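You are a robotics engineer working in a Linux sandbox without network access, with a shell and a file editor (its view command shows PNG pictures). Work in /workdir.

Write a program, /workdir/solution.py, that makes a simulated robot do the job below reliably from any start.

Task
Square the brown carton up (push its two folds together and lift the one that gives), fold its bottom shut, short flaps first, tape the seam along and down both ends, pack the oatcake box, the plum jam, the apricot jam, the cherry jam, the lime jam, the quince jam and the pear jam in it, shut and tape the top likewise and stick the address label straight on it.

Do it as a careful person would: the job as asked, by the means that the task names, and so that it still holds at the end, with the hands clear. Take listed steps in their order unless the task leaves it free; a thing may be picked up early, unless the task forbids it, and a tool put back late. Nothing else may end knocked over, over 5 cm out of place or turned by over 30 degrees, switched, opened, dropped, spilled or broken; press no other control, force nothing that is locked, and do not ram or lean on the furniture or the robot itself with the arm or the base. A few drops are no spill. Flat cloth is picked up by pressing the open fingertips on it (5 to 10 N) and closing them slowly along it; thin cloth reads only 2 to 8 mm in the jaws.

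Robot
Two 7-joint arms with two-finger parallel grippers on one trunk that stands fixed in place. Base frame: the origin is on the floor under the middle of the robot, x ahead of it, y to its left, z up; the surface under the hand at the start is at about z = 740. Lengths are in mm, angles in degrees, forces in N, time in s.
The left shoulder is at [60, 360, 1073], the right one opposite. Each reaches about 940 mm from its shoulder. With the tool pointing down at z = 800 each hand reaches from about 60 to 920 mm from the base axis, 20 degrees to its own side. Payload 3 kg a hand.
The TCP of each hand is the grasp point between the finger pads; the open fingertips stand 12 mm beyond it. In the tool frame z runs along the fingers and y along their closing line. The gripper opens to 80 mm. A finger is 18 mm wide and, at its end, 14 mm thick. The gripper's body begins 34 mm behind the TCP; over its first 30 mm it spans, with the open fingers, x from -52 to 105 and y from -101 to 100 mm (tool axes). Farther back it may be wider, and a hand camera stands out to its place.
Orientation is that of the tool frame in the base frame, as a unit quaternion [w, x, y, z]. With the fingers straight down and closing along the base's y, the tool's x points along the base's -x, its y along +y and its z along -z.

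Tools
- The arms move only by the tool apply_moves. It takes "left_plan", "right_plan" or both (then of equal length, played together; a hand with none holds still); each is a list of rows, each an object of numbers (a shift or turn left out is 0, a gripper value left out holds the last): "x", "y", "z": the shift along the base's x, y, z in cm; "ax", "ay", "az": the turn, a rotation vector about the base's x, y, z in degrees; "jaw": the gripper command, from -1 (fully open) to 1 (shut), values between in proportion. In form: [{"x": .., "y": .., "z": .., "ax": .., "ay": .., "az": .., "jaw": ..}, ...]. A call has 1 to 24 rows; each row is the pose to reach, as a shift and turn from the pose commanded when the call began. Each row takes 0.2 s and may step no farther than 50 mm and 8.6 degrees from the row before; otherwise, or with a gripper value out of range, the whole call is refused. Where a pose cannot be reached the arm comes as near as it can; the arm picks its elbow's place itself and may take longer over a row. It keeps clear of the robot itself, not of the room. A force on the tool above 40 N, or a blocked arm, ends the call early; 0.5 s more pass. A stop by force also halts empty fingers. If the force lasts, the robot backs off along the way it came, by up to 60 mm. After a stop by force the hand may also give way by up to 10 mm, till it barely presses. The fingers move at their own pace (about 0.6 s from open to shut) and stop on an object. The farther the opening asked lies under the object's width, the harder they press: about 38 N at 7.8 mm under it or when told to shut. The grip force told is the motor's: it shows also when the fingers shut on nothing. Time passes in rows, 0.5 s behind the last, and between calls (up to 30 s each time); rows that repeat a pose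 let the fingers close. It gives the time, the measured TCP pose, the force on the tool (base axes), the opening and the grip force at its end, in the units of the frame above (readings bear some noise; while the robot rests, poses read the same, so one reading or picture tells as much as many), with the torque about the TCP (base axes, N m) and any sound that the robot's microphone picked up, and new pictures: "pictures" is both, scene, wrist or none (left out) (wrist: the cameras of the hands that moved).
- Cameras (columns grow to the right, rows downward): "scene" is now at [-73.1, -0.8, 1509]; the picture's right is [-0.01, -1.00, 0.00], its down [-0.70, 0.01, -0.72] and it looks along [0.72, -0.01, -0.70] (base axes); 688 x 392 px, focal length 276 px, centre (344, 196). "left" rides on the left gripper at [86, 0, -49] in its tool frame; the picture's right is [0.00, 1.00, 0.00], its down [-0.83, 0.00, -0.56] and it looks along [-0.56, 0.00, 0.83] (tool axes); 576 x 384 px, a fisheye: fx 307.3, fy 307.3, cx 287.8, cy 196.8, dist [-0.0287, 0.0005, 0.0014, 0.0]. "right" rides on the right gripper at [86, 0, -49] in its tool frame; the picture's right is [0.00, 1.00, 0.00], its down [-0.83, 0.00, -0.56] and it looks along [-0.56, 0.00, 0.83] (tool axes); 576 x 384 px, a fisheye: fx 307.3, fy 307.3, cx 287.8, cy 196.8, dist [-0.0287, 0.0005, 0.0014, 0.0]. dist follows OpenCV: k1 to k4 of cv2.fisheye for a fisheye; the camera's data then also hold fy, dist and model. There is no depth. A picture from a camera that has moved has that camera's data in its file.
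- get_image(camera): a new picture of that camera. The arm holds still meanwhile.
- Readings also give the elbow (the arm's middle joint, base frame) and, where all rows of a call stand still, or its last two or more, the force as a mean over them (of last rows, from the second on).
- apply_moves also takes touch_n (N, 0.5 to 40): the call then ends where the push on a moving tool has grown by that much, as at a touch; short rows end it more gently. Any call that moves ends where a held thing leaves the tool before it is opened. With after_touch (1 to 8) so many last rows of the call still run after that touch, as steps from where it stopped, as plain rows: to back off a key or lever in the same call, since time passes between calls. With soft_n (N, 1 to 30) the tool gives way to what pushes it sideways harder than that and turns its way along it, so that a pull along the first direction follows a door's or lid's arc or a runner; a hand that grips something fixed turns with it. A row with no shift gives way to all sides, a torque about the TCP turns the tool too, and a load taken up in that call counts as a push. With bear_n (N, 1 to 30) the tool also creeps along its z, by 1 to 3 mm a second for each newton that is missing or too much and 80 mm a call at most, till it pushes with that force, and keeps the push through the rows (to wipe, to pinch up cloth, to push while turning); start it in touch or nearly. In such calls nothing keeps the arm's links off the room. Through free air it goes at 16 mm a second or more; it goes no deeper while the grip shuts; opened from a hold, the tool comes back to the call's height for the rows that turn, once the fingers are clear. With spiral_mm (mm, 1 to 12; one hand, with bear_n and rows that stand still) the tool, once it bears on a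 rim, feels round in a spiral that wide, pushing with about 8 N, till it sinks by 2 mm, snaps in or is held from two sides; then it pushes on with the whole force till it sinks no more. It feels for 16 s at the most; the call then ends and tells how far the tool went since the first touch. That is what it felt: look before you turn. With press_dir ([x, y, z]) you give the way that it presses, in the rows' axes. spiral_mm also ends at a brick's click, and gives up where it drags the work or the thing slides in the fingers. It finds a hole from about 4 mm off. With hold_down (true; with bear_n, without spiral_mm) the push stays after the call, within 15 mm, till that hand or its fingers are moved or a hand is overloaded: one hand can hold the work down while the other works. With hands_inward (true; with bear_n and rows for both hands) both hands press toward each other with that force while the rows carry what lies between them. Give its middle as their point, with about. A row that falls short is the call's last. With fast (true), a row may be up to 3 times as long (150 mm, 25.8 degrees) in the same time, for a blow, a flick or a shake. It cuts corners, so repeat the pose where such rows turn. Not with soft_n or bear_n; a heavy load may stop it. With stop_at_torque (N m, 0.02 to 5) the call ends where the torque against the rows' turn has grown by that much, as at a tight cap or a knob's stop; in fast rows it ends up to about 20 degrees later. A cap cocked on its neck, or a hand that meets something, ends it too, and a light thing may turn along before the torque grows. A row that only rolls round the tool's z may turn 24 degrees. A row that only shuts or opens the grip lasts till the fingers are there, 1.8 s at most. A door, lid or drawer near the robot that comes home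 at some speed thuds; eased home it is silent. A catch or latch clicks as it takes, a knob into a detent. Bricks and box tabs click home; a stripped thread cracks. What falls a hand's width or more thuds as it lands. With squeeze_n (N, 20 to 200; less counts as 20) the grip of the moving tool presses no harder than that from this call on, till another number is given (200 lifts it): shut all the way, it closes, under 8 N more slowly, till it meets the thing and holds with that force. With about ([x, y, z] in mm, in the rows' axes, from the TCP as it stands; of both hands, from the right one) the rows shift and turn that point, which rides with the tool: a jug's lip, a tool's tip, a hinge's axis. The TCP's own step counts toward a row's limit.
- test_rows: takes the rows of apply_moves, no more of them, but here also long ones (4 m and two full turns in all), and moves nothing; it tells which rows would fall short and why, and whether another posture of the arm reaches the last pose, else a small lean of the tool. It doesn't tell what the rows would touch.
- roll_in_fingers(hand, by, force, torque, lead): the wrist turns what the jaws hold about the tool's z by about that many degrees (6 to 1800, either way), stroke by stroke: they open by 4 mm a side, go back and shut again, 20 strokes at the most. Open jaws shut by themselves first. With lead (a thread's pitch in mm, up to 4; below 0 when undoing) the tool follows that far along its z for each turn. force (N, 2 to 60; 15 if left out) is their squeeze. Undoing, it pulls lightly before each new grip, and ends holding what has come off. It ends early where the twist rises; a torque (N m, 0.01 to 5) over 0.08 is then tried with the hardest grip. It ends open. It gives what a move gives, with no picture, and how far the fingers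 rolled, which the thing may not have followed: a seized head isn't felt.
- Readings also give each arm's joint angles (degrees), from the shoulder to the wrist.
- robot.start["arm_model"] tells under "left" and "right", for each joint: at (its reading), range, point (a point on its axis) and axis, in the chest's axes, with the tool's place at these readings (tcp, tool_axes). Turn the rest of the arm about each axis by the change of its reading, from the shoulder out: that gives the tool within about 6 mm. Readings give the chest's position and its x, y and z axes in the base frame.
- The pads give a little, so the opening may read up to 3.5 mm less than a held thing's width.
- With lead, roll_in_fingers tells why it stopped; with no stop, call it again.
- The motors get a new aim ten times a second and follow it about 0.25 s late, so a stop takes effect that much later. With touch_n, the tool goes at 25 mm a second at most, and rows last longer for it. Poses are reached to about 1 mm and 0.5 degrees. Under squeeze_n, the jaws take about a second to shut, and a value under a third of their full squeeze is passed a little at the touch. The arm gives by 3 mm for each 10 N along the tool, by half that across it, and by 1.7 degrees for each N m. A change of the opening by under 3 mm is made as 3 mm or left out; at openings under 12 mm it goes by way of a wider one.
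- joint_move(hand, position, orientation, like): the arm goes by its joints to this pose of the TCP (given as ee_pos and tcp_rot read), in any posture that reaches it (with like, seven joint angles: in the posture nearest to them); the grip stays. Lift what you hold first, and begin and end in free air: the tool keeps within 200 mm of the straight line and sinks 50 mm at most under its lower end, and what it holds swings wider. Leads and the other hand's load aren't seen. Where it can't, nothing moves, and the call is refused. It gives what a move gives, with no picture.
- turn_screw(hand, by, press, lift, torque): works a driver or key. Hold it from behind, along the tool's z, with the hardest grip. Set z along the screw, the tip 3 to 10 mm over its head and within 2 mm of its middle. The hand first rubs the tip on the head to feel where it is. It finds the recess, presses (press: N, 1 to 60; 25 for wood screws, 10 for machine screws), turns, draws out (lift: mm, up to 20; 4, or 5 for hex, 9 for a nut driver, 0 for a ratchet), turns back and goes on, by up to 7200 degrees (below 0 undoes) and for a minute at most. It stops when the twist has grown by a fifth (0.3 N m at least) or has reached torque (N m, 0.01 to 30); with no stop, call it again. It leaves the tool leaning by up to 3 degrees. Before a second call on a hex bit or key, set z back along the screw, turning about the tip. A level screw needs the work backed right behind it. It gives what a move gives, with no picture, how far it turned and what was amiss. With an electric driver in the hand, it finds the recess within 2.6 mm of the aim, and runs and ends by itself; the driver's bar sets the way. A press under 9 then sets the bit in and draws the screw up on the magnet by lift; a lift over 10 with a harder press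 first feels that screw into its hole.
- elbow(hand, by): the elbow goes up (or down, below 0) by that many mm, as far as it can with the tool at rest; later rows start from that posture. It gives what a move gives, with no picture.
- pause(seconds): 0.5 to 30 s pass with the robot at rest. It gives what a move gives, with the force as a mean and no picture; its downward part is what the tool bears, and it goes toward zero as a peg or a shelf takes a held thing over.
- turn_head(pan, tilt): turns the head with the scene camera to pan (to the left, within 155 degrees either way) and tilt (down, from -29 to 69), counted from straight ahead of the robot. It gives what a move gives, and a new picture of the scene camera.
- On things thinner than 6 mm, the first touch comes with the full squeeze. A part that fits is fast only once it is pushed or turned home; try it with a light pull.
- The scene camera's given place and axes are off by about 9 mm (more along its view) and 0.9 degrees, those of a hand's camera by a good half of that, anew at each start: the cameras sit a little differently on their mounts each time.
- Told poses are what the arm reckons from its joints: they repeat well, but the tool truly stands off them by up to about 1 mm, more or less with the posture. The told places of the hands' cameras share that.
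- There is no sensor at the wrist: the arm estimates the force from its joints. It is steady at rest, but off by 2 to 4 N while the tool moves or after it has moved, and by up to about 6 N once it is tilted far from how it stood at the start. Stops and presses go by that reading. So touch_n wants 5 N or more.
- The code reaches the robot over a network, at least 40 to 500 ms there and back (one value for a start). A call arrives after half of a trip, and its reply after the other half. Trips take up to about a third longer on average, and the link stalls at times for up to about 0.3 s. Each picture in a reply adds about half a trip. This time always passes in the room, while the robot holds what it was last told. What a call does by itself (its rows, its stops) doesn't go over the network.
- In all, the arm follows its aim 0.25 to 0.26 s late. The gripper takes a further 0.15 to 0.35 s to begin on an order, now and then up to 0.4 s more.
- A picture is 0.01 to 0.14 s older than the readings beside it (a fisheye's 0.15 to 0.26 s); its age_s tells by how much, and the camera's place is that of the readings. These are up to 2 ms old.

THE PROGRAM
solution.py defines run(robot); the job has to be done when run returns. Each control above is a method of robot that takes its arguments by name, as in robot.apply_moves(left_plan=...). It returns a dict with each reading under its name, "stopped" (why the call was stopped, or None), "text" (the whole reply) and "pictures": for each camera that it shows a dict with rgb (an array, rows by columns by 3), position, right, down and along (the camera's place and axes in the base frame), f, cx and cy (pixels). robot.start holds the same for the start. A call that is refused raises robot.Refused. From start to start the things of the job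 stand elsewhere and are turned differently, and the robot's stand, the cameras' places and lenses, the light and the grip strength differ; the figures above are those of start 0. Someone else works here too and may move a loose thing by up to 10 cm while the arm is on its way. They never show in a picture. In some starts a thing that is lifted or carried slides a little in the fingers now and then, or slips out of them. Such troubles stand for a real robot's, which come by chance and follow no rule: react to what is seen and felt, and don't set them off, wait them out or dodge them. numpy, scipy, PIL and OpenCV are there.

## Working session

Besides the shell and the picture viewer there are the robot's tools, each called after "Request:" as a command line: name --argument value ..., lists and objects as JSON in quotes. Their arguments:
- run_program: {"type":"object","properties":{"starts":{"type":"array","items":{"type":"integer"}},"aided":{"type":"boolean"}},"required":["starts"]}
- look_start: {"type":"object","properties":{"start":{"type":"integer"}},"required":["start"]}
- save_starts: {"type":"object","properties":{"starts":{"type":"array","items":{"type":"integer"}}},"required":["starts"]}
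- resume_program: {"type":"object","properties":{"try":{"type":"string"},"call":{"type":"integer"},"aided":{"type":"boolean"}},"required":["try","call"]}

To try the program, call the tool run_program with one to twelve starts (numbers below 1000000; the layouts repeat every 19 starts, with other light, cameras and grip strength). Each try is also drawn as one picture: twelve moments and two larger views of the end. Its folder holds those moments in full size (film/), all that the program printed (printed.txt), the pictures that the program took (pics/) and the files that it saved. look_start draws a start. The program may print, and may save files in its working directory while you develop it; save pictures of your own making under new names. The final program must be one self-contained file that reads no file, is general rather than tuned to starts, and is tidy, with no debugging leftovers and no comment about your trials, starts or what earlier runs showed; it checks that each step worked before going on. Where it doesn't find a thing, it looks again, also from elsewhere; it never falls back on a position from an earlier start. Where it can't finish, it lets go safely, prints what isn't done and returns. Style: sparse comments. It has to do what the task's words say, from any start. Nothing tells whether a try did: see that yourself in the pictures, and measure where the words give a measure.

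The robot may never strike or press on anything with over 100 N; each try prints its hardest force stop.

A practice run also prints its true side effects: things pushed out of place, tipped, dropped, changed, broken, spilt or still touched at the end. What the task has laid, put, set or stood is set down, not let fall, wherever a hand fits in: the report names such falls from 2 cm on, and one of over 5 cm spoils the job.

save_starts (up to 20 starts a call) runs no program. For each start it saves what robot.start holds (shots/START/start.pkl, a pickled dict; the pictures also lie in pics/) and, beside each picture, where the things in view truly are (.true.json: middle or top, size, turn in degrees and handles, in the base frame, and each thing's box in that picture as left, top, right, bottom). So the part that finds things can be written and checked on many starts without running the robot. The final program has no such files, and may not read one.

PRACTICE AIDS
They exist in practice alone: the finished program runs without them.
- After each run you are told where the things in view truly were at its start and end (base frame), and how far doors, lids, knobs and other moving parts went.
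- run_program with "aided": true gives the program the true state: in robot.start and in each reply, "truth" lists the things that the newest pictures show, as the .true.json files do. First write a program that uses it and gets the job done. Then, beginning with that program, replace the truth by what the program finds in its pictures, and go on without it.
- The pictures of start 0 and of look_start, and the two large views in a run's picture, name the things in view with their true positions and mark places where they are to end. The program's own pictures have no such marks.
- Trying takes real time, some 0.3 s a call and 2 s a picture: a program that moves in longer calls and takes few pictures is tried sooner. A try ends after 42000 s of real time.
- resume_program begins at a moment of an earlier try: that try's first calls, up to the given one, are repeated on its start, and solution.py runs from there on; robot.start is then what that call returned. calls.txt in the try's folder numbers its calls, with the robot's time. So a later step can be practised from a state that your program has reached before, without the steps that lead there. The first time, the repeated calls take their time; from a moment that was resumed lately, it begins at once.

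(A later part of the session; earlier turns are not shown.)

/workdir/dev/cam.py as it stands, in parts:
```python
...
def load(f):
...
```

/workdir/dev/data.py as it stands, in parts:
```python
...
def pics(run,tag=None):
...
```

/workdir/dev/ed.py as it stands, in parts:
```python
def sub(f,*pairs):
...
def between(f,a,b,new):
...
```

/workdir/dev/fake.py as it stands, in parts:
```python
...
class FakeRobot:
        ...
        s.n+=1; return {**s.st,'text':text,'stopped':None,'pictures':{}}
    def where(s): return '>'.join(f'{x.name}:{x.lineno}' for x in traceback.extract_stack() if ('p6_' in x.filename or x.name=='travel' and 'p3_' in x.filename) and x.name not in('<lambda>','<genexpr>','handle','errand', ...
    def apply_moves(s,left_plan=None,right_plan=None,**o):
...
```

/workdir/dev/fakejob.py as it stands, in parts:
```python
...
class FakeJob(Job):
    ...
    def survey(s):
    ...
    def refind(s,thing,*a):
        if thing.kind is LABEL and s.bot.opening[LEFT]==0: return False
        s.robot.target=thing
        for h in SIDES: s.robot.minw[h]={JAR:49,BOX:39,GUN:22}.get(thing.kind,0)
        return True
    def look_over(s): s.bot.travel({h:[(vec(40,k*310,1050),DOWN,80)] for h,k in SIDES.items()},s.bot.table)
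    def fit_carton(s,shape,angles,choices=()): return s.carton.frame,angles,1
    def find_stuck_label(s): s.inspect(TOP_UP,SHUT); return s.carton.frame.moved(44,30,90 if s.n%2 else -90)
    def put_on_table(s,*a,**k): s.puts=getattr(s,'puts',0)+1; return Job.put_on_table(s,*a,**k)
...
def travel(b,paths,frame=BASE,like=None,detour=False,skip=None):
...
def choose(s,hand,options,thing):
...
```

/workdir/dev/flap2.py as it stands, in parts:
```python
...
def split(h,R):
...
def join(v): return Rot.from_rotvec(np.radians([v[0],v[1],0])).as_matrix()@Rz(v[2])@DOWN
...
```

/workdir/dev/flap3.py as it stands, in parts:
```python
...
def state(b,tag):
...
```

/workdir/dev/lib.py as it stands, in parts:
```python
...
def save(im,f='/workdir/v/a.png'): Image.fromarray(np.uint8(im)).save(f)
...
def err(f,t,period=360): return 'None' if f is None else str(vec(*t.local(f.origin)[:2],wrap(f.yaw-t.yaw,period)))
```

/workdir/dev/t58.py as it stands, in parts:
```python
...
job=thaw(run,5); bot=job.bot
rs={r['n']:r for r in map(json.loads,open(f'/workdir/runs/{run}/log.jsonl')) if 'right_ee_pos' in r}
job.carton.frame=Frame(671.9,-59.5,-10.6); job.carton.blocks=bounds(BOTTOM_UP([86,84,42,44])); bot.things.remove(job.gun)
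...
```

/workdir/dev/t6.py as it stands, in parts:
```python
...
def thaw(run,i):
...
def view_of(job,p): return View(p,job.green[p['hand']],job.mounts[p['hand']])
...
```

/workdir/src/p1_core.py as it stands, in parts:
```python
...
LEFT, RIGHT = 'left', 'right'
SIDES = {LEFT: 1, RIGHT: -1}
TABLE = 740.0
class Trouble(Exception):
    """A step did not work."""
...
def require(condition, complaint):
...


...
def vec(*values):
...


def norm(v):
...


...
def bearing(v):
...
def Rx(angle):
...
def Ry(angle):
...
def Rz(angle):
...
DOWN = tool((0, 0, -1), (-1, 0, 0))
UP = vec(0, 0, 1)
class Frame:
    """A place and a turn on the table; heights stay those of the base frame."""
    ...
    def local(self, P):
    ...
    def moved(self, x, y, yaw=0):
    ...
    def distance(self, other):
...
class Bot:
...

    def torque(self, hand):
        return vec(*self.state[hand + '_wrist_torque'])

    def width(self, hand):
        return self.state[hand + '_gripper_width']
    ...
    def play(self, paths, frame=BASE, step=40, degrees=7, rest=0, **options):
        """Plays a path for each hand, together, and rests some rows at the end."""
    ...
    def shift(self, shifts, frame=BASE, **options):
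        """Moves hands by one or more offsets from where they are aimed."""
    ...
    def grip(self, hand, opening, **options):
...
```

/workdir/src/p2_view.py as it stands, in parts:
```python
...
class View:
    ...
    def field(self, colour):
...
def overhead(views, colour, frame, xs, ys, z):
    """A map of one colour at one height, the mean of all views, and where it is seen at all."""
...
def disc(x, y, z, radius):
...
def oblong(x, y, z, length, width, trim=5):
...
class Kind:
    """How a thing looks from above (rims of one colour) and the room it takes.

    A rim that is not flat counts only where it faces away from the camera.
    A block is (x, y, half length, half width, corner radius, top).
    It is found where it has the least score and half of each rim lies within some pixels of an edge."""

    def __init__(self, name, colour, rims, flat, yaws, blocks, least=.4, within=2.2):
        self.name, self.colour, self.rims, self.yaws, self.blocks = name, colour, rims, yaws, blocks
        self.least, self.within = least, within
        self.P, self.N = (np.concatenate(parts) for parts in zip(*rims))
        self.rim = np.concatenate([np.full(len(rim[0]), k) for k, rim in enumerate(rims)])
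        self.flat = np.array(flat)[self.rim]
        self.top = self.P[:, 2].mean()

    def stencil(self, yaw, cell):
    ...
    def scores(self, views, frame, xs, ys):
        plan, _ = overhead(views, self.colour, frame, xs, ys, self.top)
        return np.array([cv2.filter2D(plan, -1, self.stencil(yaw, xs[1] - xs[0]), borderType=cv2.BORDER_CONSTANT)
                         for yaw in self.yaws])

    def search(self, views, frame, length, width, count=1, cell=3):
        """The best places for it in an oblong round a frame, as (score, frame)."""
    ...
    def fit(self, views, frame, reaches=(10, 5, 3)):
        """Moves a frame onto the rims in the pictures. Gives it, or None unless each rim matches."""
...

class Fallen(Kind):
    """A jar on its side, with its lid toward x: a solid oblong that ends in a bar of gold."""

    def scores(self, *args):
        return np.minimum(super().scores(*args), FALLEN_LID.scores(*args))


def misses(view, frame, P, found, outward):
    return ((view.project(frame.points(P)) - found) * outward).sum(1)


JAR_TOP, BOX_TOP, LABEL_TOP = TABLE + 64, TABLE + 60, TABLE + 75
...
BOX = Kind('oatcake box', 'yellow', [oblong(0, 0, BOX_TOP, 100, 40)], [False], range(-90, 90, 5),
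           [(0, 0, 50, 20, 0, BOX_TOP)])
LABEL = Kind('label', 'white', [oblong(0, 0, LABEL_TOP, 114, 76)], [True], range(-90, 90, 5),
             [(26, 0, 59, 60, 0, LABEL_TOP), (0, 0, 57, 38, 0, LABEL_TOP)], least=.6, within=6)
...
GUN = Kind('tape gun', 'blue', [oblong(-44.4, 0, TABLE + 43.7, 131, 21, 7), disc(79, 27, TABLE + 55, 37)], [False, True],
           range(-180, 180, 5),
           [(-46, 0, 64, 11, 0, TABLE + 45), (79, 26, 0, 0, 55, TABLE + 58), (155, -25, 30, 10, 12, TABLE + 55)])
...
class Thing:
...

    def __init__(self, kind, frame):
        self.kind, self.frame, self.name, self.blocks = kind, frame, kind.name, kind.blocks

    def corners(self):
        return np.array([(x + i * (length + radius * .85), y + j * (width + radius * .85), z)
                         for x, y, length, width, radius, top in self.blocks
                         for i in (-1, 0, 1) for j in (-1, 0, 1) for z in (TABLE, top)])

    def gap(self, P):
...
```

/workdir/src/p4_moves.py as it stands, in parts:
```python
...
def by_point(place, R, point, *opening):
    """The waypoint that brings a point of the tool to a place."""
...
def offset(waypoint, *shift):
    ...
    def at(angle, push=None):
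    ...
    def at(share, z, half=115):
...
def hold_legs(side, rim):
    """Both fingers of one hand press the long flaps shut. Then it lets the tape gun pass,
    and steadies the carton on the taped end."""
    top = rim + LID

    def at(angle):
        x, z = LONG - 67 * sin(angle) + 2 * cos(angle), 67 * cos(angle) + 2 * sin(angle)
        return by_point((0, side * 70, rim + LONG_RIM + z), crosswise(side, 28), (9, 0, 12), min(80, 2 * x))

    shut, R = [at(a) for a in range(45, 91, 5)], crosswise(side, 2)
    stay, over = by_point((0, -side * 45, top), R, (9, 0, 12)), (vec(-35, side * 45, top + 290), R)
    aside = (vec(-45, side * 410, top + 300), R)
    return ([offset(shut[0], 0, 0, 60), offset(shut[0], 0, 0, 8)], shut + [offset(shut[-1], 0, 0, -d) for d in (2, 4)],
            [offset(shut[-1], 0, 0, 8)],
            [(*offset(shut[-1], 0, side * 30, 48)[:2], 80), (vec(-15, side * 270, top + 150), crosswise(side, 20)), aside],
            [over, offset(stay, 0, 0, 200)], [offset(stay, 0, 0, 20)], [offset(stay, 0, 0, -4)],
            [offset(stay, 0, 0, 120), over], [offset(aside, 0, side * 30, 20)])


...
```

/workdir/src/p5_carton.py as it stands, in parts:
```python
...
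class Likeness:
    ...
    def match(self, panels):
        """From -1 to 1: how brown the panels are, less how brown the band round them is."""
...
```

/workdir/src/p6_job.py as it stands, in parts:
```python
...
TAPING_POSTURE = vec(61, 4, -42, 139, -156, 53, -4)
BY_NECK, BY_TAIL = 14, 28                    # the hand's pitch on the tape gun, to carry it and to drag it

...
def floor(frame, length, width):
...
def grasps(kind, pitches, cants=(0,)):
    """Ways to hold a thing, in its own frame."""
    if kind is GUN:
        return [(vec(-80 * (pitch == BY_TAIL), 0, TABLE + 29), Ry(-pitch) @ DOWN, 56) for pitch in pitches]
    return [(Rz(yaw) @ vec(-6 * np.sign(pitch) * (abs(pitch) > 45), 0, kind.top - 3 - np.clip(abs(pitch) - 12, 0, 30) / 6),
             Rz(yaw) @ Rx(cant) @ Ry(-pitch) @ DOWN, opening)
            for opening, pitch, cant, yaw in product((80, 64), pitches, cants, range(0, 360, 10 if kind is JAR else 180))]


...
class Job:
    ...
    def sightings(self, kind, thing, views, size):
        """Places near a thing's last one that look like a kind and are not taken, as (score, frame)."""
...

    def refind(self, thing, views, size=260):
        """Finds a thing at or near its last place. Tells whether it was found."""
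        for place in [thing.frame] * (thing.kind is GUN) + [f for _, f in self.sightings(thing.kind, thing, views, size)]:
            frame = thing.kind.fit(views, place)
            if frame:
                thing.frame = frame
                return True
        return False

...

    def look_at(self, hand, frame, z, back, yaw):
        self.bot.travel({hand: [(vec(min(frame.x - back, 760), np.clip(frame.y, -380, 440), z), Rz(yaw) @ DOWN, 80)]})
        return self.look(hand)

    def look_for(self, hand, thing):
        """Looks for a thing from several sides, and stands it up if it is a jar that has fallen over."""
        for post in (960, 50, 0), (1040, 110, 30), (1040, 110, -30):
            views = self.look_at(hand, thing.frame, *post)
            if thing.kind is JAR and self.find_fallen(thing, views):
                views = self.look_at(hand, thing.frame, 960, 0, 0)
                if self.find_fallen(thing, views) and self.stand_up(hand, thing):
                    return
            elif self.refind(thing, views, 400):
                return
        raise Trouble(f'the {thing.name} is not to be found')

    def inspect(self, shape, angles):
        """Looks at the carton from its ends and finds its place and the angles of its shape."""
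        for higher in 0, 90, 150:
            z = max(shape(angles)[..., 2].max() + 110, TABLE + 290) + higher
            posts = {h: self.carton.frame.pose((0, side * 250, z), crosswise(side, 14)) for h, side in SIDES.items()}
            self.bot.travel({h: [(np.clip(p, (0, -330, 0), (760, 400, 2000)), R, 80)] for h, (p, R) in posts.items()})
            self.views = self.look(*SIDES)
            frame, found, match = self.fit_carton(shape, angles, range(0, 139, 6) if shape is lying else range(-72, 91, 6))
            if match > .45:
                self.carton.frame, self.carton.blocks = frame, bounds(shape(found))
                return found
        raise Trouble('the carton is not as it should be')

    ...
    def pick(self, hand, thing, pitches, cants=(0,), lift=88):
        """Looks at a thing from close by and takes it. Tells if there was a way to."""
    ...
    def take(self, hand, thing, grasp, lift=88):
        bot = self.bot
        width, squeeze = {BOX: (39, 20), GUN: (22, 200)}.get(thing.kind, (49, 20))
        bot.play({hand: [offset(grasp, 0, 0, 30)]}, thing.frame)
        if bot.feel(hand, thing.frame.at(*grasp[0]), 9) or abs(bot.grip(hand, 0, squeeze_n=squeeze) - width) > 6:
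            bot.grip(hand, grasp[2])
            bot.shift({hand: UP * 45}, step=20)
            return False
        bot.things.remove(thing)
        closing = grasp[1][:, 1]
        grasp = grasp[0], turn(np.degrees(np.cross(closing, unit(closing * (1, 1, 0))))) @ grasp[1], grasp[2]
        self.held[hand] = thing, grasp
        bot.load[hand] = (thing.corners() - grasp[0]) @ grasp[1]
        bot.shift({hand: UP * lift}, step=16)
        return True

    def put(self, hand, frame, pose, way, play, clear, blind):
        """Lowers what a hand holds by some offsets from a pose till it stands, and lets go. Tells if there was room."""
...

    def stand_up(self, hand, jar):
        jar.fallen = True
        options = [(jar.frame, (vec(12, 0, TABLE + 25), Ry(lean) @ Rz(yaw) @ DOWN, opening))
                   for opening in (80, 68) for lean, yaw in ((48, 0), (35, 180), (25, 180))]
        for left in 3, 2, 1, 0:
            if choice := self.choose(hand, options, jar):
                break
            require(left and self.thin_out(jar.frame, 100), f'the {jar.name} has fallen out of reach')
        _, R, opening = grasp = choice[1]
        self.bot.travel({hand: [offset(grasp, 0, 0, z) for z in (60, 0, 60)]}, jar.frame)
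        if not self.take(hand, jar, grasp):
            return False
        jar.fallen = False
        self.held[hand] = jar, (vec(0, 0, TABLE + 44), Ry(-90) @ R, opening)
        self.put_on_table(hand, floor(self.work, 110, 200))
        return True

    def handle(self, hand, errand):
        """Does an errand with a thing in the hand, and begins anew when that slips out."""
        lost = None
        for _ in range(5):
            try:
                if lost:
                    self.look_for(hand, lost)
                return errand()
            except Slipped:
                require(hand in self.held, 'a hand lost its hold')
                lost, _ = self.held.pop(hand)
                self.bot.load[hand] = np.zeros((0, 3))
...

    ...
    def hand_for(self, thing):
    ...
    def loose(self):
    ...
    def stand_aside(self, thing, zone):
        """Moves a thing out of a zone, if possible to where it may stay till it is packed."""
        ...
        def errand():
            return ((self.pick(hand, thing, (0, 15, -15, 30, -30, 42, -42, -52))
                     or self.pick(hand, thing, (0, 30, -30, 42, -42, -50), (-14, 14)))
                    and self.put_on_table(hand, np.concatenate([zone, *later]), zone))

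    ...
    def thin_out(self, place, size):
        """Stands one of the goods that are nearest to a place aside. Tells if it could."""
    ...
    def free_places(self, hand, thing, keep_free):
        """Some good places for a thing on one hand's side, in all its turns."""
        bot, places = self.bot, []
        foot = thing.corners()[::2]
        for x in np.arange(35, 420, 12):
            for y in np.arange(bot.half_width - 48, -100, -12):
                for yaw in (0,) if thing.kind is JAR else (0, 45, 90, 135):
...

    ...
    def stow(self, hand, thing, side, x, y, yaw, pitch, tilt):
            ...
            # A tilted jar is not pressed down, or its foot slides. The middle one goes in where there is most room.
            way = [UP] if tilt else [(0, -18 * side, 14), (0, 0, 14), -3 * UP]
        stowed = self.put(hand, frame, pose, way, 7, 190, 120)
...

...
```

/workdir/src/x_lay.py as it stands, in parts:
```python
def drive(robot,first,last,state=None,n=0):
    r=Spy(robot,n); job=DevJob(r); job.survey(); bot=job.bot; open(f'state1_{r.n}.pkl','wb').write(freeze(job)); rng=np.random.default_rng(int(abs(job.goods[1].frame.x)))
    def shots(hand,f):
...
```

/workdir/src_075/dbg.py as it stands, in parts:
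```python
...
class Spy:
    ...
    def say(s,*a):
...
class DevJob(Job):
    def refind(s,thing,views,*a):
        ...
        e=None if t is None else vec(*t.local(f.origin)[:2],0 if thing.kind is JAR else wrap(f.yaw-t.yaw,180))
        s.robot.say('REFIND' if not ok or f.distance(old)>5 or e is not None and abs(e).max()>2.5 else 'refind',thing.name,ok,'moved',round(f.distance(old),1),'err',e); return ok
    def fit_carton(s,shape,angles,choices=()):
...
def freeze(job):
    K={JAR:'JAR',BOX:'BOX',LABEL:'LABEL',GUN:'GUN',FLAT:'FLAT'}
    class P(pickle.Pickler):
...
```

```bash
cd /workdir; cat > dev/t60.py <<'E'
import json,glob,re,sys
for run in sorted(glob.glob('/workdir/runs/'+(sys.argv[1] if sys.argv[1:] else '')+'*')):
  try: rs=[json.loads(l) for l in open(run+'/log.jsonl')]
  except Exception: continue
  name='?';t0=0
  for i,r in enumerate(rs):
    if r['call']=='say':
        m=re.match(r'(?i)refind (.*?) True',r['text'])
        if m: name=m.group(1)
    w=r.get('where','')
    if 'time_s' not in r: continue
    if ('take:' in w or 'pick:' in w) and 'grip' in w: t0=r['time_s']
    if r.get('stopped') and 'left the tool' in r['stopped'] and 'perform' not in w and 'shut' not in w and 'label' not in w:
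        h='left' if 'left hand' in r['stopped'] else 'right'
        print(run.split('/')[-1],r['n'],r['tag'][:8],name[:6],re.sub(r':\d+','',w)[-52:],[round(v) for v in r[h+'_ee_pos']],'t+%.1f'%(r['time_s']-t0),'thud' in r['note'])
E
python3 dev/t60.py
```

```text
075_start8 430 taping t tape g >return_gun>handle>errand>put_on_table>put>feel>play [795, -294, 816] t+87.1 False
075_start8 445 taping t tape g pe>return_gun>move_gun>handle>errand>pick>shift>play [767, -344, 849] t+1.5 False
081_start12 70 making r pear j ><genexpr>>stand_aside>handle>errand>pick>shift>play [687, -286, 875] t+1.8 False
081_start16 40 making r cherry ><genexpr>>stand_aside>handle>errand>pick>shift>play [912, 161, 851] t+1.7 False
082_start16 210 turning  aprico ><genexpr>>stand_aside>handle>errand>pick>shift>play [566, 255, 854] t+1.6 False
082_start16 431 taping t tape g e>run_tape>handle>get_ready>take_gun>pick>shift>play [793, -401, 844] t+1.7 False
082_start20 41 making r cherry ><genexpr>>stand_aside>handle>errand>pick>shift>play [688, 275, 876] t+1.8 False
082_start22 261 packing plum j pack><genexpr>>handle>stow>fetch>pick>shift>play [791, 432, 864] t+1.6 False
082_start26 184 taping t tape g e>run_tape>handle>get_ready>take_gun>pick>shift>play [837, -393, 844] t+2.0 False
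084_start19 248 packing oatcak pack><genexpr>>handle>stow>fetch>pick>shift>play [800, 477, 850] t+1.4 False
084_start19 292 packing aprico pack><genexpr>>handle>stow>put>travel>glide>play [680, 358, 893] t+2.4 False
084_start21 72 making r pear j ><genexpr>>stand_aside>handle>errand>pick>shift>play [688, -288, 869] t+1.5 False
084_start21 177 taping t tape g e>run_tape>handle>get_ready>take_gun>pick>shift>play [794, -399, 848] t+1.6 False
084_start21 318 packing cherry pack><genexpr>>handle>stow>fetch>pick>shift>play [727, 344, 876] t+1.8 False
084_start29 320 packing quince pack><genexpr>>handle>stow>fetch>pick>shift>play [596, -422, 858] t+1.5 False
085_start19 137  quince handle>pick>take>shift>play [591, -467, 857] t+1.3 False
085_start21 61  aprico handle>pick>take>shift>play [741, 328, 859] t+1.6 False
085_start36 28  plum j handle>pick>take>shift>play [615, 305, 884] t+2.1 False
088_start26 266  aprico handle>look_for>stand_up>take>shift>play [654, -400, 821] t+1.8 False
090_start50 27 making r plum j expr>>stand_aside>handle>errand>pick>take>shift>play [897, 140, 854] t+1.3 False
095_start51 379 packing pear j <genexpr>>handle>stow>put>travel>change_posture>play [590, -346, 985] t+4.0 True
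095_start55 245 packing oatcak ack><genexpr>>handle>stow>fetch>pick>take>shift>play [713, 481, 885] t+1.9 False
095_start61 55 making r quince expr>>stand_aside>handle>errand>pick>take>shift>play [610, -327, 861] t+1.5 False
```

```bash
cd /workdir/dev; cat data.py; cat > t61.py <<'E'
from t6 import *
rows=[]
for run in sorted(os.listdir('/workdir/runs')):
    if run<'081': continue
    fs=sorted(glob.glob(f'/workdir/runs/{run}/state*_*.pkl'))
    if not fs: continue
    try: job=thaw(run,int(fs[0].split('state')[1].split('_')[0]))
    except Exception as e: continue
    o=[]
    for p in pics(run):
        t=p['truth'].get('oatcake box'); w=p['rec']['where']
        if not t or not any(k in w for k in('pick','look_for','look_over','survey')) or p['rec']['tag'] in('shutting the top','taping the top','sticking the label on','drawing the hands back'): continue
        f=Frame(*t['centre'][:2],t['yaw']); 
        if f.distance(job.work)<100: continue
        v=view_of(job,p)
        if 'survey' not in w and 'look_over' not in w and norm((v.position-f.origin)[:2])>130: continue
        if 'survey' in w: continue
        if 'look_over' in w and (p['hand']=='left')!=(f.y>0): continue
        g=BOX.fit([v],f)
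        if g is None: o.append('-'); continue
        plan,seen=overhead([v],'yellow',g,np.arange(-42,43,2),np.arange(-14,15,2),BOX_TOP)
        o.append(('L' if t['centre'][2]<765 else '')+w.split('>')[-2][:6][-2:]+'%.2f'%plan[seen].mean())
    print(run,*o)
E
python3 t61.py
```

```text
import json,sys,glob,numpy as np,cv2
from PIL import Image
def log(run): return [json.loads(l) for l in open(f'/workdir/runs/{run}/log.jsonl')]
def pics(run,tag=None):
    out=[]
    for r in log(run):
        if r['call']=='get_image' and (tag is None or r['tag'].startswith(tag)):
            p=dict(r['pic']); p['rgb']=np.array(Image.open(f"/workdir/runs/{run}/{r['file']}").convert('RGB')); p['rec']=r; p['hand']=r['camera']
            p['truth']={t['name']:t for t in r.get('truth') or []}
            for k in ('position','right','down','along'): p[k]=np.array(p[k],float)
            out.append(p)
    return out
081_start12 - _o1.00 :11.00
081_start16 :11.00 _o1.00 - _o1.00 :11.00
081_start17 _o1.00 :10.99
081_start18 _o1.00 - _o1.00 :11.00
081_start6 - :11.00
081_start9 _o1.00 - _o1.00 :11.00
082_start12
082_start16 :11.00 _o1.00 - _o1.00 :11.00
082_start20 :11.00 - _o1.00 :11.00
082_start22 :10.99 _o1.00 :10.98
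082_start26 :11.00 :11.00 _o1.00 :11.00
082_start27 :11.00 _o1.00 _o1.00 _o1.00 :10.99
082_start30 :10.99 :10.99
082_start32 _o1.00 :11.00
082_start34 - _o1.00
082_start9 _o1.00 - _o1.00 :11.00
084_start19 :10.99 :11.00 - :11.00 :11.00
084_start21 _o1.00 :10.97
084_start23 :10.97 - :11.00
084_start29 :11.00 _o1.00 :11.00
084_start30 :10.99 _o1.00 _o1.00 _o1.00
084_start33 :11.00 _o1.00 :11.00
084_start34 - _o1.00
084_start36 _o1.00 :11.00
085_start19 :10.98
085_start21
085_start26 :11.00
085_start36 :11.00
089_start39 :10.99 _o1.00
089_start40 :11.00 _o1.00
089_start41 :10.98 _o1.00
089_start44 -
089_start45 :11.00 - _o1.00
089_start46 :11.00 _o1.00 :10.99
089_start47 _o1.00
089_start49 :10.99 :10.99 _o1.00 _o1.00 _o1.00 :10.98
090_start48 :11.00 _o1.00 :11.00
090_start50 _o1.00
090_start58 :10.99 _o1.00 :11.00
090_start59 _o1.00 :10.99
090_start60 :10.99 _o1.00 :11.00
090_start63 - :11.00
090_start64 :11.00 - _o1.00 :11.00
090_start66 _o1.00 - _o1.00 :10.97
091_start50 :11.00
092_start50
093_start50 :11.00
094_start63
095_start51 _o1.00 :10.99
095_start52 :11.00 _o1.00 :11.00
095_start53 - _o1.00
095_start54 :11.00 _o1.00 - _o1.00 :11.00
095_start55 _o1.00 :11.00 - - - - - - - -
095_start56 _o1.00 - _o1.00 :11.00
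095_start57 :11.00 _o1.00 :11.00
095_start61 :10.99 _o1.00 _o1.00 :11.00
```

```bash
cd /workdir/dev; cat > t62.py <<'E'
from t6 import *
DOWNBOX=Kind('oatcake box','solid',[oblong(0,0,TABLE+40,100,60)],[False],range(-90,90,5),[(0,0,50,30,0,TABLE+40)])
Y=Kind('oatcake box','yellow',[oblong(0,0,TABLE+40,100,60)],[False],range(-90,90,5),[(0,0,50,30,0,TABLE+40)])
ims=[]
for run in sys.argv[1:]:
    fs=sorted(glob.glob(f'/workdir/runs/{run}/state*_*.pkl')); job=thaw(run,int(fs[0].split('state')[1].split('_')[0]))
    for p in pics(run):
        t=p['truth'].get('oatcake box'); w=p['rec']['where']
        if not t or t['centre'][2]>765 or not w: continue
        f=Frame(*t['centre'][:2],t['yaw']); v=view_of(job,p)
        if norm((v.position-f.origin)[:2])>200: continue
        s,g=DOWNBOX.search([v],f,260,260)[0]; sy,gy=Y.search([v],f,260,260)[0]; sb,gb=BOX.search([v],f,260,260)[0]; b=BOX.fit([v],gb)
        pl=b and overhead([v],'yellow',b,np.arange(-42,43,2),np.arange(-14,15,2),BOX_TOP)[0].mean()
        print(p['rec']['n'],round(v.position[2]),'solid %.2f'%s,err(g,f,180),err(DOWNBOX.fit([v],g),f,180),'yellow %.2f'%sy,err(gy,f,180),err(DOWNBOX.fit([v],gy),f,180),err(DOWNBOX.fit([v],gy,(20,10,5,3)),f,180),'upright',err(b,f,180),pl)
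        ims.append(np.dstack([v.field('solid'),v.field('yellow'),0*v.field('yellow')])*255)
save(np.vstack([np.hstack(ims[:3]),np.hstack(ims[3:6])]))
E
python3 t62.py 095_start55
```

```text
249 1008 solid 0.69 [  2.  14. -20.] [ 0.5 -0.   0.2] yellow 0.60 [ -1. -13.   0.] [ 0.5 -0.   0.2] [ 0.5 -0.   0.2] upright [-10.8   8.9   0.2] 0.75800467
252 891 solid 0.90 [-4.  2.  0.] [ 0.4  1.  -0.2] yellow 0.55 [-7. -1.  0.] [ 0.4  1.  -0.2] [ 0.4  1.  -0.2] upright [-26.9  -1.8  -2.2] 0.6566558
255 894 solid 0.93 [-1.  2.  0.] [ 0.1  0.6 -0.1] yellow 0.45 [-1. -4.  0.] [ 0.2  0.6 -0.2] [ 0.2  0.6 -0.2] upright None None
267 891 solid 0.88 [-4. -1.  0.] [ 0.4  1.  -0.2] yellow 0.47 [-10.  -1.   0.] [ 0.4  1.  -0.2] [ 0.4  1.  -0.2] upright None None
270 1007 solid 0.76 [-1.  2.  0.] [0.3 0.2 0. ] yellow 0.42 [ -1. -13.   0.] [0.3 0.2 0. ] [0.3 0.2 0. ] upright [-10.6   5.   -0.1] 0.5099143
273 891 solid 0.94 [-4. -1.  0.] [ 0.3  0.8 -0.2] yellow 0.53 [-7. -1.  0.] [ 0.3  0.8 -0.2] [ 0.3  0.8 -0.2] upright [-26.8  -2.5  -2.2] 0.6287297
276 890 solid 0.88 [-4. -1.  0.] [ 0.1  1.  -0.2] yellow 0.48 [-10.  -1.   0.] [ 0.1  1.  -0.2] [ 0.1  1.  -0.2] upright None None
279 1009 solid 0.77 [ -1.   8. -10.] [ 0.3  0.3 -0.1] yellow 0.38 [ -1. -13.   0.] [ 0.3  0.3 -0.1] [ 0.3  0.3 -0.1] upright [-10.5   5.    0. ] 0.45513383
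285 890 solid 0.94 [-4. -1.  0.] [ 0.1  0.9 -0.2] yellow 0.51 [-7. -1.  0.] [ 0.1  0.9 -0.2] [ 0.1  0.9 -0.2] upright [-27.4  -1.9  -0.1] 0.6135662
288 1008 solid 0.76 [-1.  2.  0.] [-0.2 -0.  -0. ] yellow 0.40 [ -1. -13.   0.] [-0.2  0.  -0. ] [-0.2 -0.  -0. ] upright [-10.1   4.9  -0.2] 0.47337368
291 891 solid 0.95 [-4. -1.  0.] [ 0.3  1.1 -0.2] yellow 0.53 [-7. -1.  0.] [ 0.3  1.1 -0.2] [ 0.3  1.1 -0.2] upright [-26.9  -2.1  -2.3] 0.6342673
294 890 solid 0.88 [-4. -1.  0.] [ 0.7  1.  -0.2] yellow 0.46 [-10.  -1.   0.] [ 0.7  1.  -0.2] [ 0.7  1.  -0.2] upright None None
297 1009 solid 0.77 [ -1.   8. -10.] [ 0.4  0.4 -0. ] yellow 0.40 [ -1. -13.   0.] [ 0.3  0.4 -0. ] [ 0.3  0.4 -0. ] upright [-10.4   5.1   0. ] 0.4862948
```

View /workdir/v/a.png

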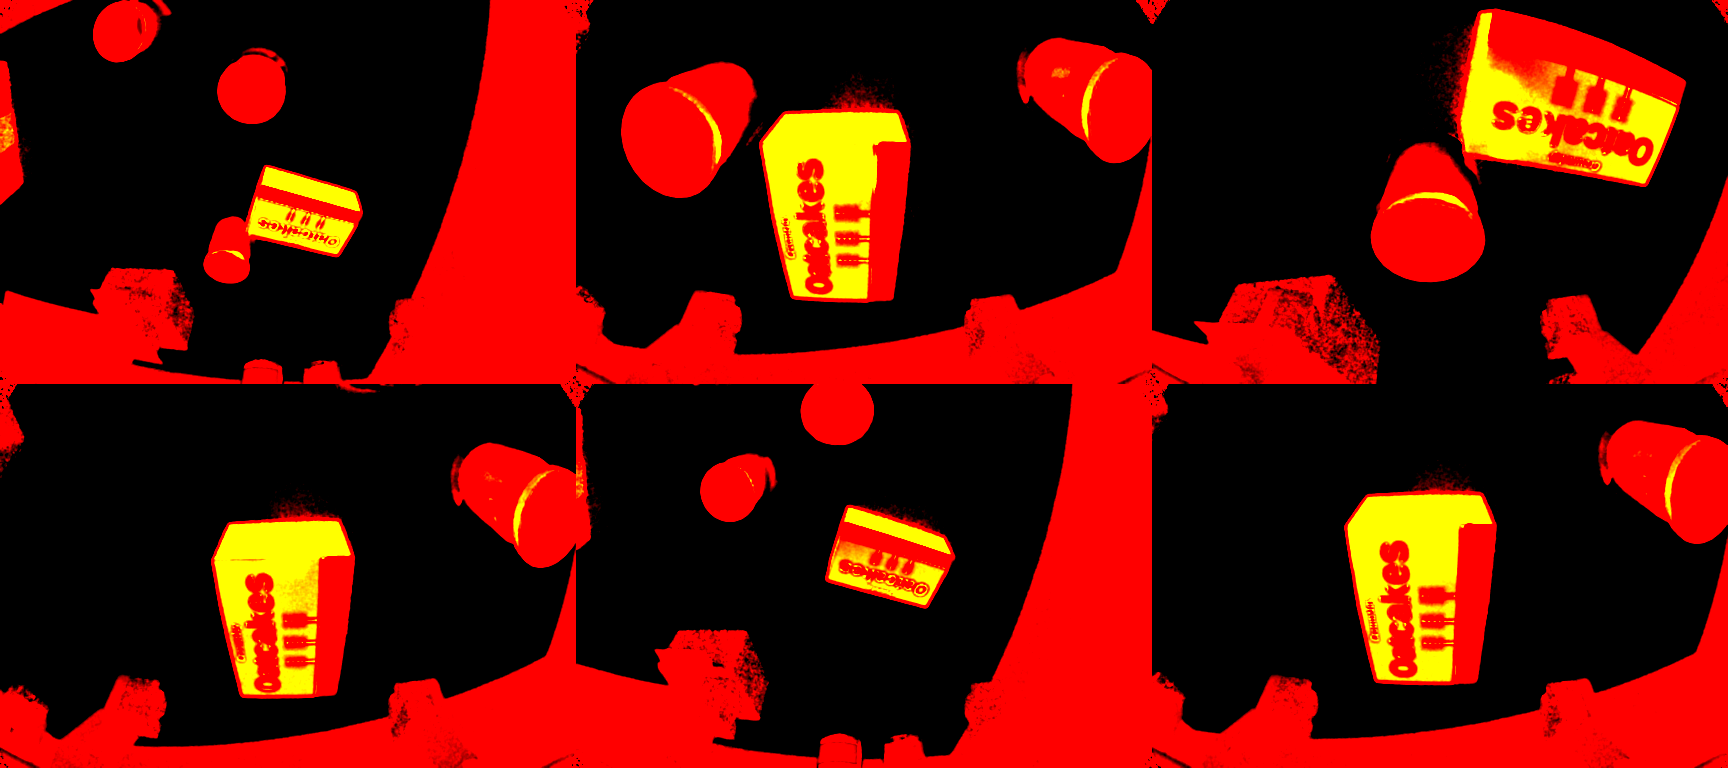

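```bash
cd /workdir; cp -r src src_095; cat src/x_up.py; cat dev/ed.py; grep -n "fallen\|FALLEN\|is JAR\|is BOX\|is GUN\|BOX_TOP\|grasps(" src/p*.py
```

```text
def drive(robot,first,last,state=None,n=0):
    r=Spy(robot,173); job=thaw(state,r); bot=job.bot
    for h in SIDES: bot.aim[h]=bot.pose(h)
    T={'plum':(636,365),'apricot':(623,539),'cherry':(671,243),'lime':(618,-308),'quince':(636,-392),'pear':(767,-287)}
    for jar in job.goods[1:]: jar.frame=Frame(*T[jar.name[:-4]],0)
    for jar in job.goods[1:]:
        hand=job.hand_for(jar)
        try:
            job.handle(hand,lambda: job.look_for(hand,jar)); job.look_at(hand,jar.frame,960,50,0); print(jar.name,jar.frame.origin,r.T[jar.name],r.n)
        except Trouble as e:
            print(jar.name,e,jar.frame.origin,jar.frame.yaw,r.n)
            if job.held: break
def sub(f,*pairs):
    p='/workdir/src/'+f; s=open(p).read()
    for a,b in zip(pairs[::2],pairs[1::2]):
        assert s.count(a)==1,(f,s.count(a),a[:80]); s=s.replace(a,b)
    open(p,'w').write(s)
def between(f,a,b,new):
    p='/workdir/src/'+f; s=open(p).read(); assert s.count(a)==1,(f,s.count(a),a); i=s.index(a); j=s.index(b,i+1) if b else len(s)
    open(p,'w').write(s[:i]+new+s[j:])
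src/p2_view.py:206:        return np.minimum(super().scores(*args), FALLEN_LID.scores(*args))
src/p2_view.py:213:JAR_TOP, BOX_TOP, LABEL_TOP = TABLE + 64, TABLE + 60, TABLE + 75
src/p2_view.py:215:FALLEN = Fallen('jar', 'solid', [oblong(3, 0, TABLE + 25, 56, 44)], [True], range(-180, 180, 6),
src/p2_view.py:217:FALLEN_LID = Kind('lid', 'gold', [oblong(28, 0, TABLE + 25, 10, 40, 1)], [True], FALLEN.yaws, [])
src/p2_view.py:218:BOX = Kind('oatcake box', 'yellow', [oblong(0, 0, BOX_TOP, 100, 40)], [False], range(-90, 90, 5),
src/p2_view.py:219:           [(0, 0, 50, 20, 0, BOX_TOP)])
src/p2_view.py:231:    fallen = False
src/p6_job.py:32:def grasps(kind, pitches, cants=(0,)):
src/p6_job.py:34:    if kind is GUN:
src/p6_job.py:38:            for opening, pitch, cant, yaw in product((80, 64), pitches, cants, range(0, 360, 10 if kind is JAR else 180))]
src/p6_job.py:44:    return min(places, key=lambda place: max(703, stretch(RIGHT, *place.pose(*grasps(GUN, [BY_NECK])[0])[:2])))
src/p6_job.py:114:        for place in [thing.frame] * (thing.kind is GUN) + [f for _, f in self.sightings(thing.kind, thing, views, size)]:
src/p6_job.py:121:    def find_fallen(self, jar, views):
src/p6_job.py:122:        for score, frame in self.sightings(FALLEN, jar, views, 400):
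src/p6_job.py:133:        """Looks for a thing from several sides, and stands it up if it is a jar that has fallen over."""
src/p6_job.py:136:            if thing.kind is JAR and self.find_fallen(thing, views):
src/p6_job.py:138:                if self.find_fallen(thing, views) and self.stand_up(hand, thing):
src/p6_job.py:186:            choice = self.choose(hand, [(thing.frame, g) for g in grasps(thing.kind, pitches, cants)], thing)
src/p6_job.py:197:                thing.frame = thing.frame.moved(0, 0, wrap(planned.yaw - thing.frame.yaw) if thing.kind is JAR
src/p6_job.py:257:        jar.fallen = True
src/p6_job.py:263:            require(left and self.thin_out(jar.frame, 100), f'the {jar.name} has fallen out of reach')
src/p6_job.py:268:        jar.fallen = False
src/p6_job.py:336:        drags = [footprint(place, grasps(GUN, [BY_TAIL])) for place in (near, home) if near.distance(home) > 5]
src/p6_job.py:337:        return np.concatenate([footprint(near, grasps(GUN, [BY_NECK])), *drags])
src/p6_job.py:347:            later += [footprint(self.box.frame, grasps(BOX, [0]))]
src/p6_job.py:373:        near = sorted((t for t in self.loose() if not t.fallen), key=lambda t: t.frame.distance(place))
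src/p6_job.py:420:                for yaw in (0,) if thing.kind is JAR else (0, 45, 90, 135):
src/p6_job.py:435:        return [f.moved(0, 0, yaw) for f in apart for yaw in range(0, 360, 30 if thing.kind is JAR else 180)]
src/p6_job.py:637:            pose, way = (vec(x, y, BOX_TOP + 1), DOWN), [-3 * UP]
```

```bash
cd /workdir/dev; cat > e.py <<'E'
from ed import *
sub('p4_moves.py',"[over, offset(stay, 0, 0, 200)]","[over, offset(stay, -20, side * 15, 175)]",
 "[offset(stay, 0, 0, 120), over]","[offset(stay, -10, side * 8, 120), over]")
sub('p1_core.py','''    def torque(self, hand):
        return vec(*self.state[hand + '_wrist_torque'])

''','')
sub('p2_view.py',
'''    It is found where it has the least score and half of each rim lies within some pixels of an edge."""

    def __init__(self, name, colour, rims, flat, yaws, blocks, least=.4, within=2.2):''',
'''    It is found where it has the least score, as has its mark, and half of each rim lies within some pixels of an edge."""

    def __init__(self, name, colour, rims, flat, yaws, blocks, least=.4, within=2.2, mark=None):''',
"        self.least, self.within = least, within\n","        self.least, self.within, self.mark = least, within, mark\n",
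'''        return np.array([cv2.filter2D(plan, -1, self.stencil(yaw, xs[1] - xs[0]), borderType=cv2.BORDER_CONSTANT)
                         for yaw in self.yaws])
''','''        scores = np.array([cv2.filter2D(plan, -1, self.stencil(yaw, xs[1] - xs[0]), borderType=cv2.BORDER_CONSTANT)
                           for yaw in self.yaws])
        return np.minimum(scores, self.mark.scores(views, frame, xs, ys)) if self.mark else scores
''')
between('p2_view.py','class Fallen(Kind):','def misses','')
between('p2_view.py',"JAR_TOP, BOX_TOP, LABEL_TOP","LABEL = Kind(",'''def plain_top(views, box):
    """Whether the oatcake box shows its top, not a printed side."""
    return overhead(views, 'yellow', box, np.arange(-42, 43, 2), np.arange(-14, 15, 2), BOX.top)[0].mean() > .88


JAR_TOP, LABEL_TOP = TABLE + 64, TABLE + 75
JAR = Kind('jar', 'gold', [disc(0, 0, JAR_TOP, 22.1)], [False], [0], [(0, 0, 0, 0, 25, JAR_TOP)])
LID_ON_EDGE = Kind('lid', 'gold', [oblong(28, 0, TABLE + 25, 10, 40, 1)], [True], range(-180, 180, 6), [])
FALLEN_JAR = Kind('jar', 'solid', [oblong(3, 0, TABLE + 25, 56, 44)], [True], LID_ON_EDGE.yaws,
                  [(0, 0, 32, 25, 0, TABLE + 50)], least=.55, mark=LID_ON_EDGE)
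BOX = Kind('oatcake box', 'yellow', [oblong(0, 0, TABLE + 60, 100, 40)], [False], range(-90, 90, 5),
           [(0, 0, 50, 20, 0, TABLE + 60)])
FALLEN_BOX = Kind('oatcake box', 'solid', [oblong(0, 0, TABLE + 40, 100, 60)], [False], BOX.yaws,
                  [(0, 0, 50, 30, 0, TABLE + 40)], least=.25, mark=BOX)
''')
sub('p2_view.py','''    fallen = False

    def __init__(self, kind, frame):
        self.kind, self.frame, self.name, self.blocks = kind, frame, kind.name, kind.blocks
''','''    def __init__(self, kind, frame):
        self.name = kind.name
        self.become(kind, frame)

    def become(self, kind, frame):
        self.kind, self.frame, self.blocks = kind, frame, kind.blocks
''')
sub('p6_job.py',
"BY_NECK, BY_TAIL = 14, 28 ","""WIDTHS = {JAR: [49], FALLEN_JAR: [49, 63], BOX: [39], FALLEN_BOX: [59], GUN: [22]}
PITCHES = 0, 15, -15, 30, -30, 42, -42, -52
RAISING = [(vec(12, 0, TABLE + 25), Ry(lean) @ Rz(yaw) @ DOWN, opening)
           for opening in (80, 68) for lean, yaw in ((48, 0), (35, 180), (25, 180))]
BY_NECK, BY_TAIL = 14, 28 """,
'''    return [(Rz(yaw) @ vec(-6''','''    openings = [opening for opening in (80, 64) if opening > max(WIDTHS[kind]) + 12]
    yaws = range(0, 360, {JAR: 10, FALLEN_JAR: 90}.get(kind, 180))
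    return [(Rz(yaw) @ vec(-6''',
"product((80, 64), pitches, cants, range(0, 360, 10 if kind is JAR else 180))]","product(openings, pitches, cants, yaws)]")
between('p6_job.py','    def refind(self','    def look_at','''    def refind(self, thing, views, size=260, kind=None):
        """Finds a thing at or near its last place. Tells whether it was found."""
        kind = kind or thing.kind
        for place in [thing.frame] * (kind is GUN) + [f for _, f in self.sightings(kind, thing, views, size)]:
            frame = kind.fit(views, place)
            if frame and (kind is not BOX or plain_top(views, frame)):
                thing.become(kind, frame)
                return True
        return False

    def find_fallen(self, jar, views):
        for score, frame in self.sightings(FALLEN_JAR, jar, views, 400):
            if score > JAR.search(views, frame, 120, 120)[0][0]:
                jar.become(FALLEN_JAR, frame)
                return True
        return False

''')
between('p6_job.py','    def look_for(self','    def inspect','''    def look_for(self, hand, thing):
        """Looks for a thing from several sides. A fallen jar is stood up; the box may stay on its side."""
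        kinds = [BOX, FALLEN_BOX] if thing is self.box else [JAR] if thing in self.goods else [thing.kind]
        for post in 2 * [(960, 50, 0), (1040, 110, 30), (1040, 110, -30)]:
            views = self.look_at(hand, thing.frame, *post)
            if JAR in kinds and self.find_fallen(thing, views):
                if self.find_fallen(thing, self.look_at(hand, thing.frame, 960, 0, 0)) and self.stand_up(hand, thing):
                    return
            elif any(self.refind(thing, views, 400, kind) for kind in kinds):
                return
        raise Trouble(f'the {thing.name} is not to be found')

''')
sub('p6_job.py',
'''        width, squeeze = {BOX: (39, 20), GUN: (22, 200)}.get(thing.kind, (49, 20))
''','''        widths, squeeze = vec(*WIDTHS[thing.kind]), 200 if thing.kind is GUN else 20
''',"squeeze_n=squeeze) - width) > 6:","squeeze_n=squeeze) - widths).min() > 6:")
between('p6_job.py','    def stand_up(self','    def handle','''    def stand_up(self, hand, jar):
        """Stands a fallen jar up, or else lays it where there is room for that. Tells if it stands."""
        for left in 3, 2, 1, 0:
            raising = self.choose(hand, [(jar.frame, g) for g in RAISING], jar)
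            if raising or not (left and self.thin_out(jar.frame, 100)):
                break
        choice = raising or self.choose(hand, [(jar.frame, g) for g in grasps(FALLEN_JAR, PITCHES)], jar)
        require(choice, f'the {jar.name} has fallen out of reach')
        _, R, opening = grasp = choice[1]
        self.bot.travel({hand: [offset(grasp, 0, 0, z) for z in (60, 0, 60)]}, jar.frame)
        if not self.take(hand, jar, grasp):
            return False
        zone = floor(self.work, 110, 200)
        if raising:
            jar.become(JAR, jar.frame)
            self.held[hand] = jar, (vec(0, 0, TABLE + 44), Ry(-90) @ R, opening)
        else:
            zone = np.r_[zone, floor(self.bot.table.moved(200, SIDES[hand] * (self.bot.half_width - 35)), 200, 35)]
        self.put_on_table(hand, zone)
        return bool(raising)

''')
sub('p6_job.py',"grasps(BOX, [0])","grasps(self.box.kind, [0])",
"(self.pick(hand, thing, (0, 15, -15, 30, -30, 42, -42, -52))\n                     or self.pick(","(self.pick(hand, thing, PITCHES) or self.pick(",
'''        near = sorted((t for t in self.loose() if not t.fallen), key=lambda t: t.frame.distance(place))
        return any(self.stand_aside(t, floor(place, size, size)) for t in near[:3])''',
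'''        near = [t for t in self.loose() if t.kind is not FALLEN_JAR and t.frame.distance(place) < 200]
        return any(self.stand_aside(t, floor(place, size, size)) for t in sorted(near, key=lambda t: t.frame.distance(place))[:3])''',
'''        foot = thing.corners()[::2]
''','''        foot = thing.corners()[::2]
        yaws, turns = {JAR: ([0], range(0, 360, 30)), FALLEN_JAR: ([180], (0, -30, 30))}.get(thing.kind, ((0, 45, 90, 135), (0, 180)))
''',"for yaw in (0,) if thing.kind is JAR else (0, 45, 90, 135):","for yaw in yaws:",
"for yaw in range(0, 360, 30 if thing.kind is JAR else 180)]","for yaw in turns]",
"vec(x, y, BOX_TOP + 1)","vec(x, y, thing.kind.top + 1)",
"[(0, -18 * side, 14), (0, 0, 14), -3 * UP]","[(0, side * (WIDTHS[self.box.kind][0] / 2 - 37), 14), (0, 0, 14), -3 * UP]")
sub('dbg.py',"K={JAR:'JAR',BOX:'BOX',","K={JAR:'JAR',BOX:'BOX',FALLEN_BOX:'FALLEN_BOX',FALLEN_JAR:'FALLEN_JAR',",
"s.robot.say('REFIND' if not ok or f.distance(old)>5 or e is not None and abs(e).max()>2.5 else 'refind',thing.name,ok,","s.robot.say('REFIND' if not ok or f.distance(old)>5 or e is not None and abs(e).max()>2.5 else 'refind',thing.name,ok,'LYING'*(thing.kind is FALLEN_BOX),",
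"    def fit_carton(s,","""    def find_fallen(s,jar,views):
        ok=Job.find_fallen(s,jar,views); t=s.robot.T.get(jar.name); f=jar.frame
        s.robot.say('FALLEN',jar.name,ok,(round(f.x),round(f.y),round(f.yaw)),'true',t and t['centre'],'scores',[round(x[0],2) for x in FALLEN_JAR.search(views,f,200,200,2)]); return ok
    def fit_carton(s,""")
E
python3 e.py; grep -n "BOX_TOP\|FALLEN\b" ../src/p*.py *.py | head; sed -i 's/{JAR:49,BOX:39,GUN:22}/{JAR:49,BOX:39,GUN:22,FALLEN_BOX:59}/' fakejob.py
cat > ../src/x_fall.py <<'E'

def topple_box(job,way):
    bot=job.bot; box=job.box; hand=job.hand_for(box)
    def errand():
        require(job.pick(hand,box,(0,)),'no pick')
        g=job.held[hand][1]
        box.blocks=[(0,0,55,70,0,TABLE+60)]
        places=job.free_places(hand,box,floor(job.work,110,200)) or [box.frame]; box.blocks=BOX.blocks
        R=Rx(way*42); pose=(vec(0,0,TABLE+16)+R@vec(0,0,57),R@g[1],80)
        f,_=job.choose(hand,[(f,pose) for f in places],box)
        bot.travel({hand:[offset(pose[:2],0,0,z) for z in (60,0,60)]},f); bot.play({hand:[pose[:2]]},f,step=12)
        with suppress(Trouble): bot.grip(hand,80)
        bot.shift({hand:f.R@R@UP*60},step=20)
        del job.held[hand]; bot.load[hand]=np.zeros((0,3)); box.frame=f; bot.things.append(box)
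    job.handle(hand,errand); job.handle(hand,lambda: job.look_for(hand,box))
def lay_jar(job,jar,yaw,away,roll):
    bot=job.bot; hand=job.hand_for(jar); side=SIDES[hand]
    def errand():
        require(job.pick(hand,jar,(-42,)),'no pick')
        p,R,o=job.held[hand][1]; y0=bearing(-R[:,0]); R=Rz(-y0)@R; p=Rz(-y0)@p
        M=Ry(90) if R[0,2]>0 else Ry(-90); M=Ry(90) if (Ry(90)@R)[2,2]<0 else Ry(-90)
        pose=(vec(0,0,TABLE+27)+M@(p-vec(0,0,TABLE+32)),M@R,70)
        opts=[(bot.table.moved(x,side*(bot.half_width+15-a),yw),pose) for x in range(45,300,20) for a in (away,away+15,away+40) for yw in yaw]
        opts=[o for o in opts if bot.gap(o[0].at(0,0,TABLE))>45]
        f,_=job.choose(hand,opts,jar)
        require(job.put(hand,f,pose,[-4*UP],20,88,0),'not laid')
        jar.frame=f; jar.blocks=FALLEN_JAR.blocks
        if roll:
            R=Rx(-side*35)@Rz(-side*90)@DOWN; T=bot.table; x,y,_=T.local(f.origin)
            path=[by_point((x,y-side*45,TABLE+z),R,(0,0,12),0) for z in (90,20)]+[by_point((x,side*(bot.half_width-38),TABLE+20),R,(0,0,12),0)]
            bot.things.append(jar); bot.travel({hand:path[:2]},T); bot.play({hand:path[1:2]},T,step=15)
            with suppress(Stopped): bot.play({hand:path[2:]},T,step=3,touch_n=8)
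            bot.shift({hand:vec(0,-side*30,90)},step=15)
        else: bot.things.append(jar)
    job.handle(hand,errand); job.robot.say('LAID',jar.name); job.handle(hand,lambda: job.look_for(hand,jar))
def drive(robot,first,last,state=None,n=0):
    r=Spy(robot); job=DevJob(r); r.tag='survey'; job.survey(); open(f'state1_{r.n}.pkl','wb').write(freeze(job)); r.tag='fall'
    k=int(abs(robot.start['right_ee_pos'][0])*10)%2
    right=sorted((j for j in job.goods[1:] if job.hand_for(j)==RIGHT),key=lambda j:j.frame.y)
    left=sorted((j for j in job.goods[1:] if job.hand_for(j)==LEFT),key=lambda j:-j.frame.y)
    for name,act in (('box',lambda: topple_box(job,1-2*k)),('roll',lambda: lay_jar(job,right[0],(0,180),125,True)),('end',lambda: lay_jar(job,left[0],(90,-90),60,False))):
        try: act(); print(name,'ok',r.n,job.box.kind is FALLEN_BOX)
        except Exception as e:
            print(name,'FAIL',r.n,'>'.join(f'{x.name}:{x.lineno}' for x in traceback.extract_tb(e.__traceback__)[1:]),repr(e))
            if job.held: return
E
cd ../src; EXTRA=x_fall.py ./go.sh 0 0 99; cd ../dev; OMP_NUM_THREADS=1 python3 fake.py 15 11 0 13
```

```text
e.py:23:between('p2_view.py',"JAR_TOP, BOX_TOP, LABEL_TOP","LABEL = Kind(",'''def plain_top(views, box):
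e.py:127:"vec(x, y, BOX_TOP + 1)","vec(x, y, thing.kind.top + 1)",
e.py:133:        s.robot.say('FALLEN',jar.name,ok,(round(f.x),round(f.y),round(f.yaw)),'true',t and t['centre'],'scores',[round(x[0],2) for x in FALLEN_JAR.search(views,f,200,200,2)]); return ok
t44.py:5:        c=FALLEN.search(V,f.moved(30,20,17),400,400,count=4); s,g=min(c,key=lambda c:c[1].distance(f))
t44.py:9:# upright jars: best JAR score and the best FALLEN score at them
t44.py:21:                        U.append(JAR.search([v],f,120,120)[0][0]); Fl.append(max([0]+[s for s,g in FALLEN.search([v],f,200,200,count=3) if g.distance(f)<40]))
t61.py:21:        plan,seen=overhead([v],'yellow',g,np.arange(-42,43,2),np.arange(-14,15,2),BOX_TOP)
t62.py:13:        pl=b and overhead([v],'yellow',b,np.arange(-42,43,2),np.arange(-14,15,2),BOX_TOP)[0].mean()
15: t=1127 calls=410 jm=11 moved=7 
11: t=1161 calls=433 jm=7 moved=9 
0: t=1075 calls=391 jm=8 moved=6 
13: t=1144 calls=418 jm=13 moved=7 
```

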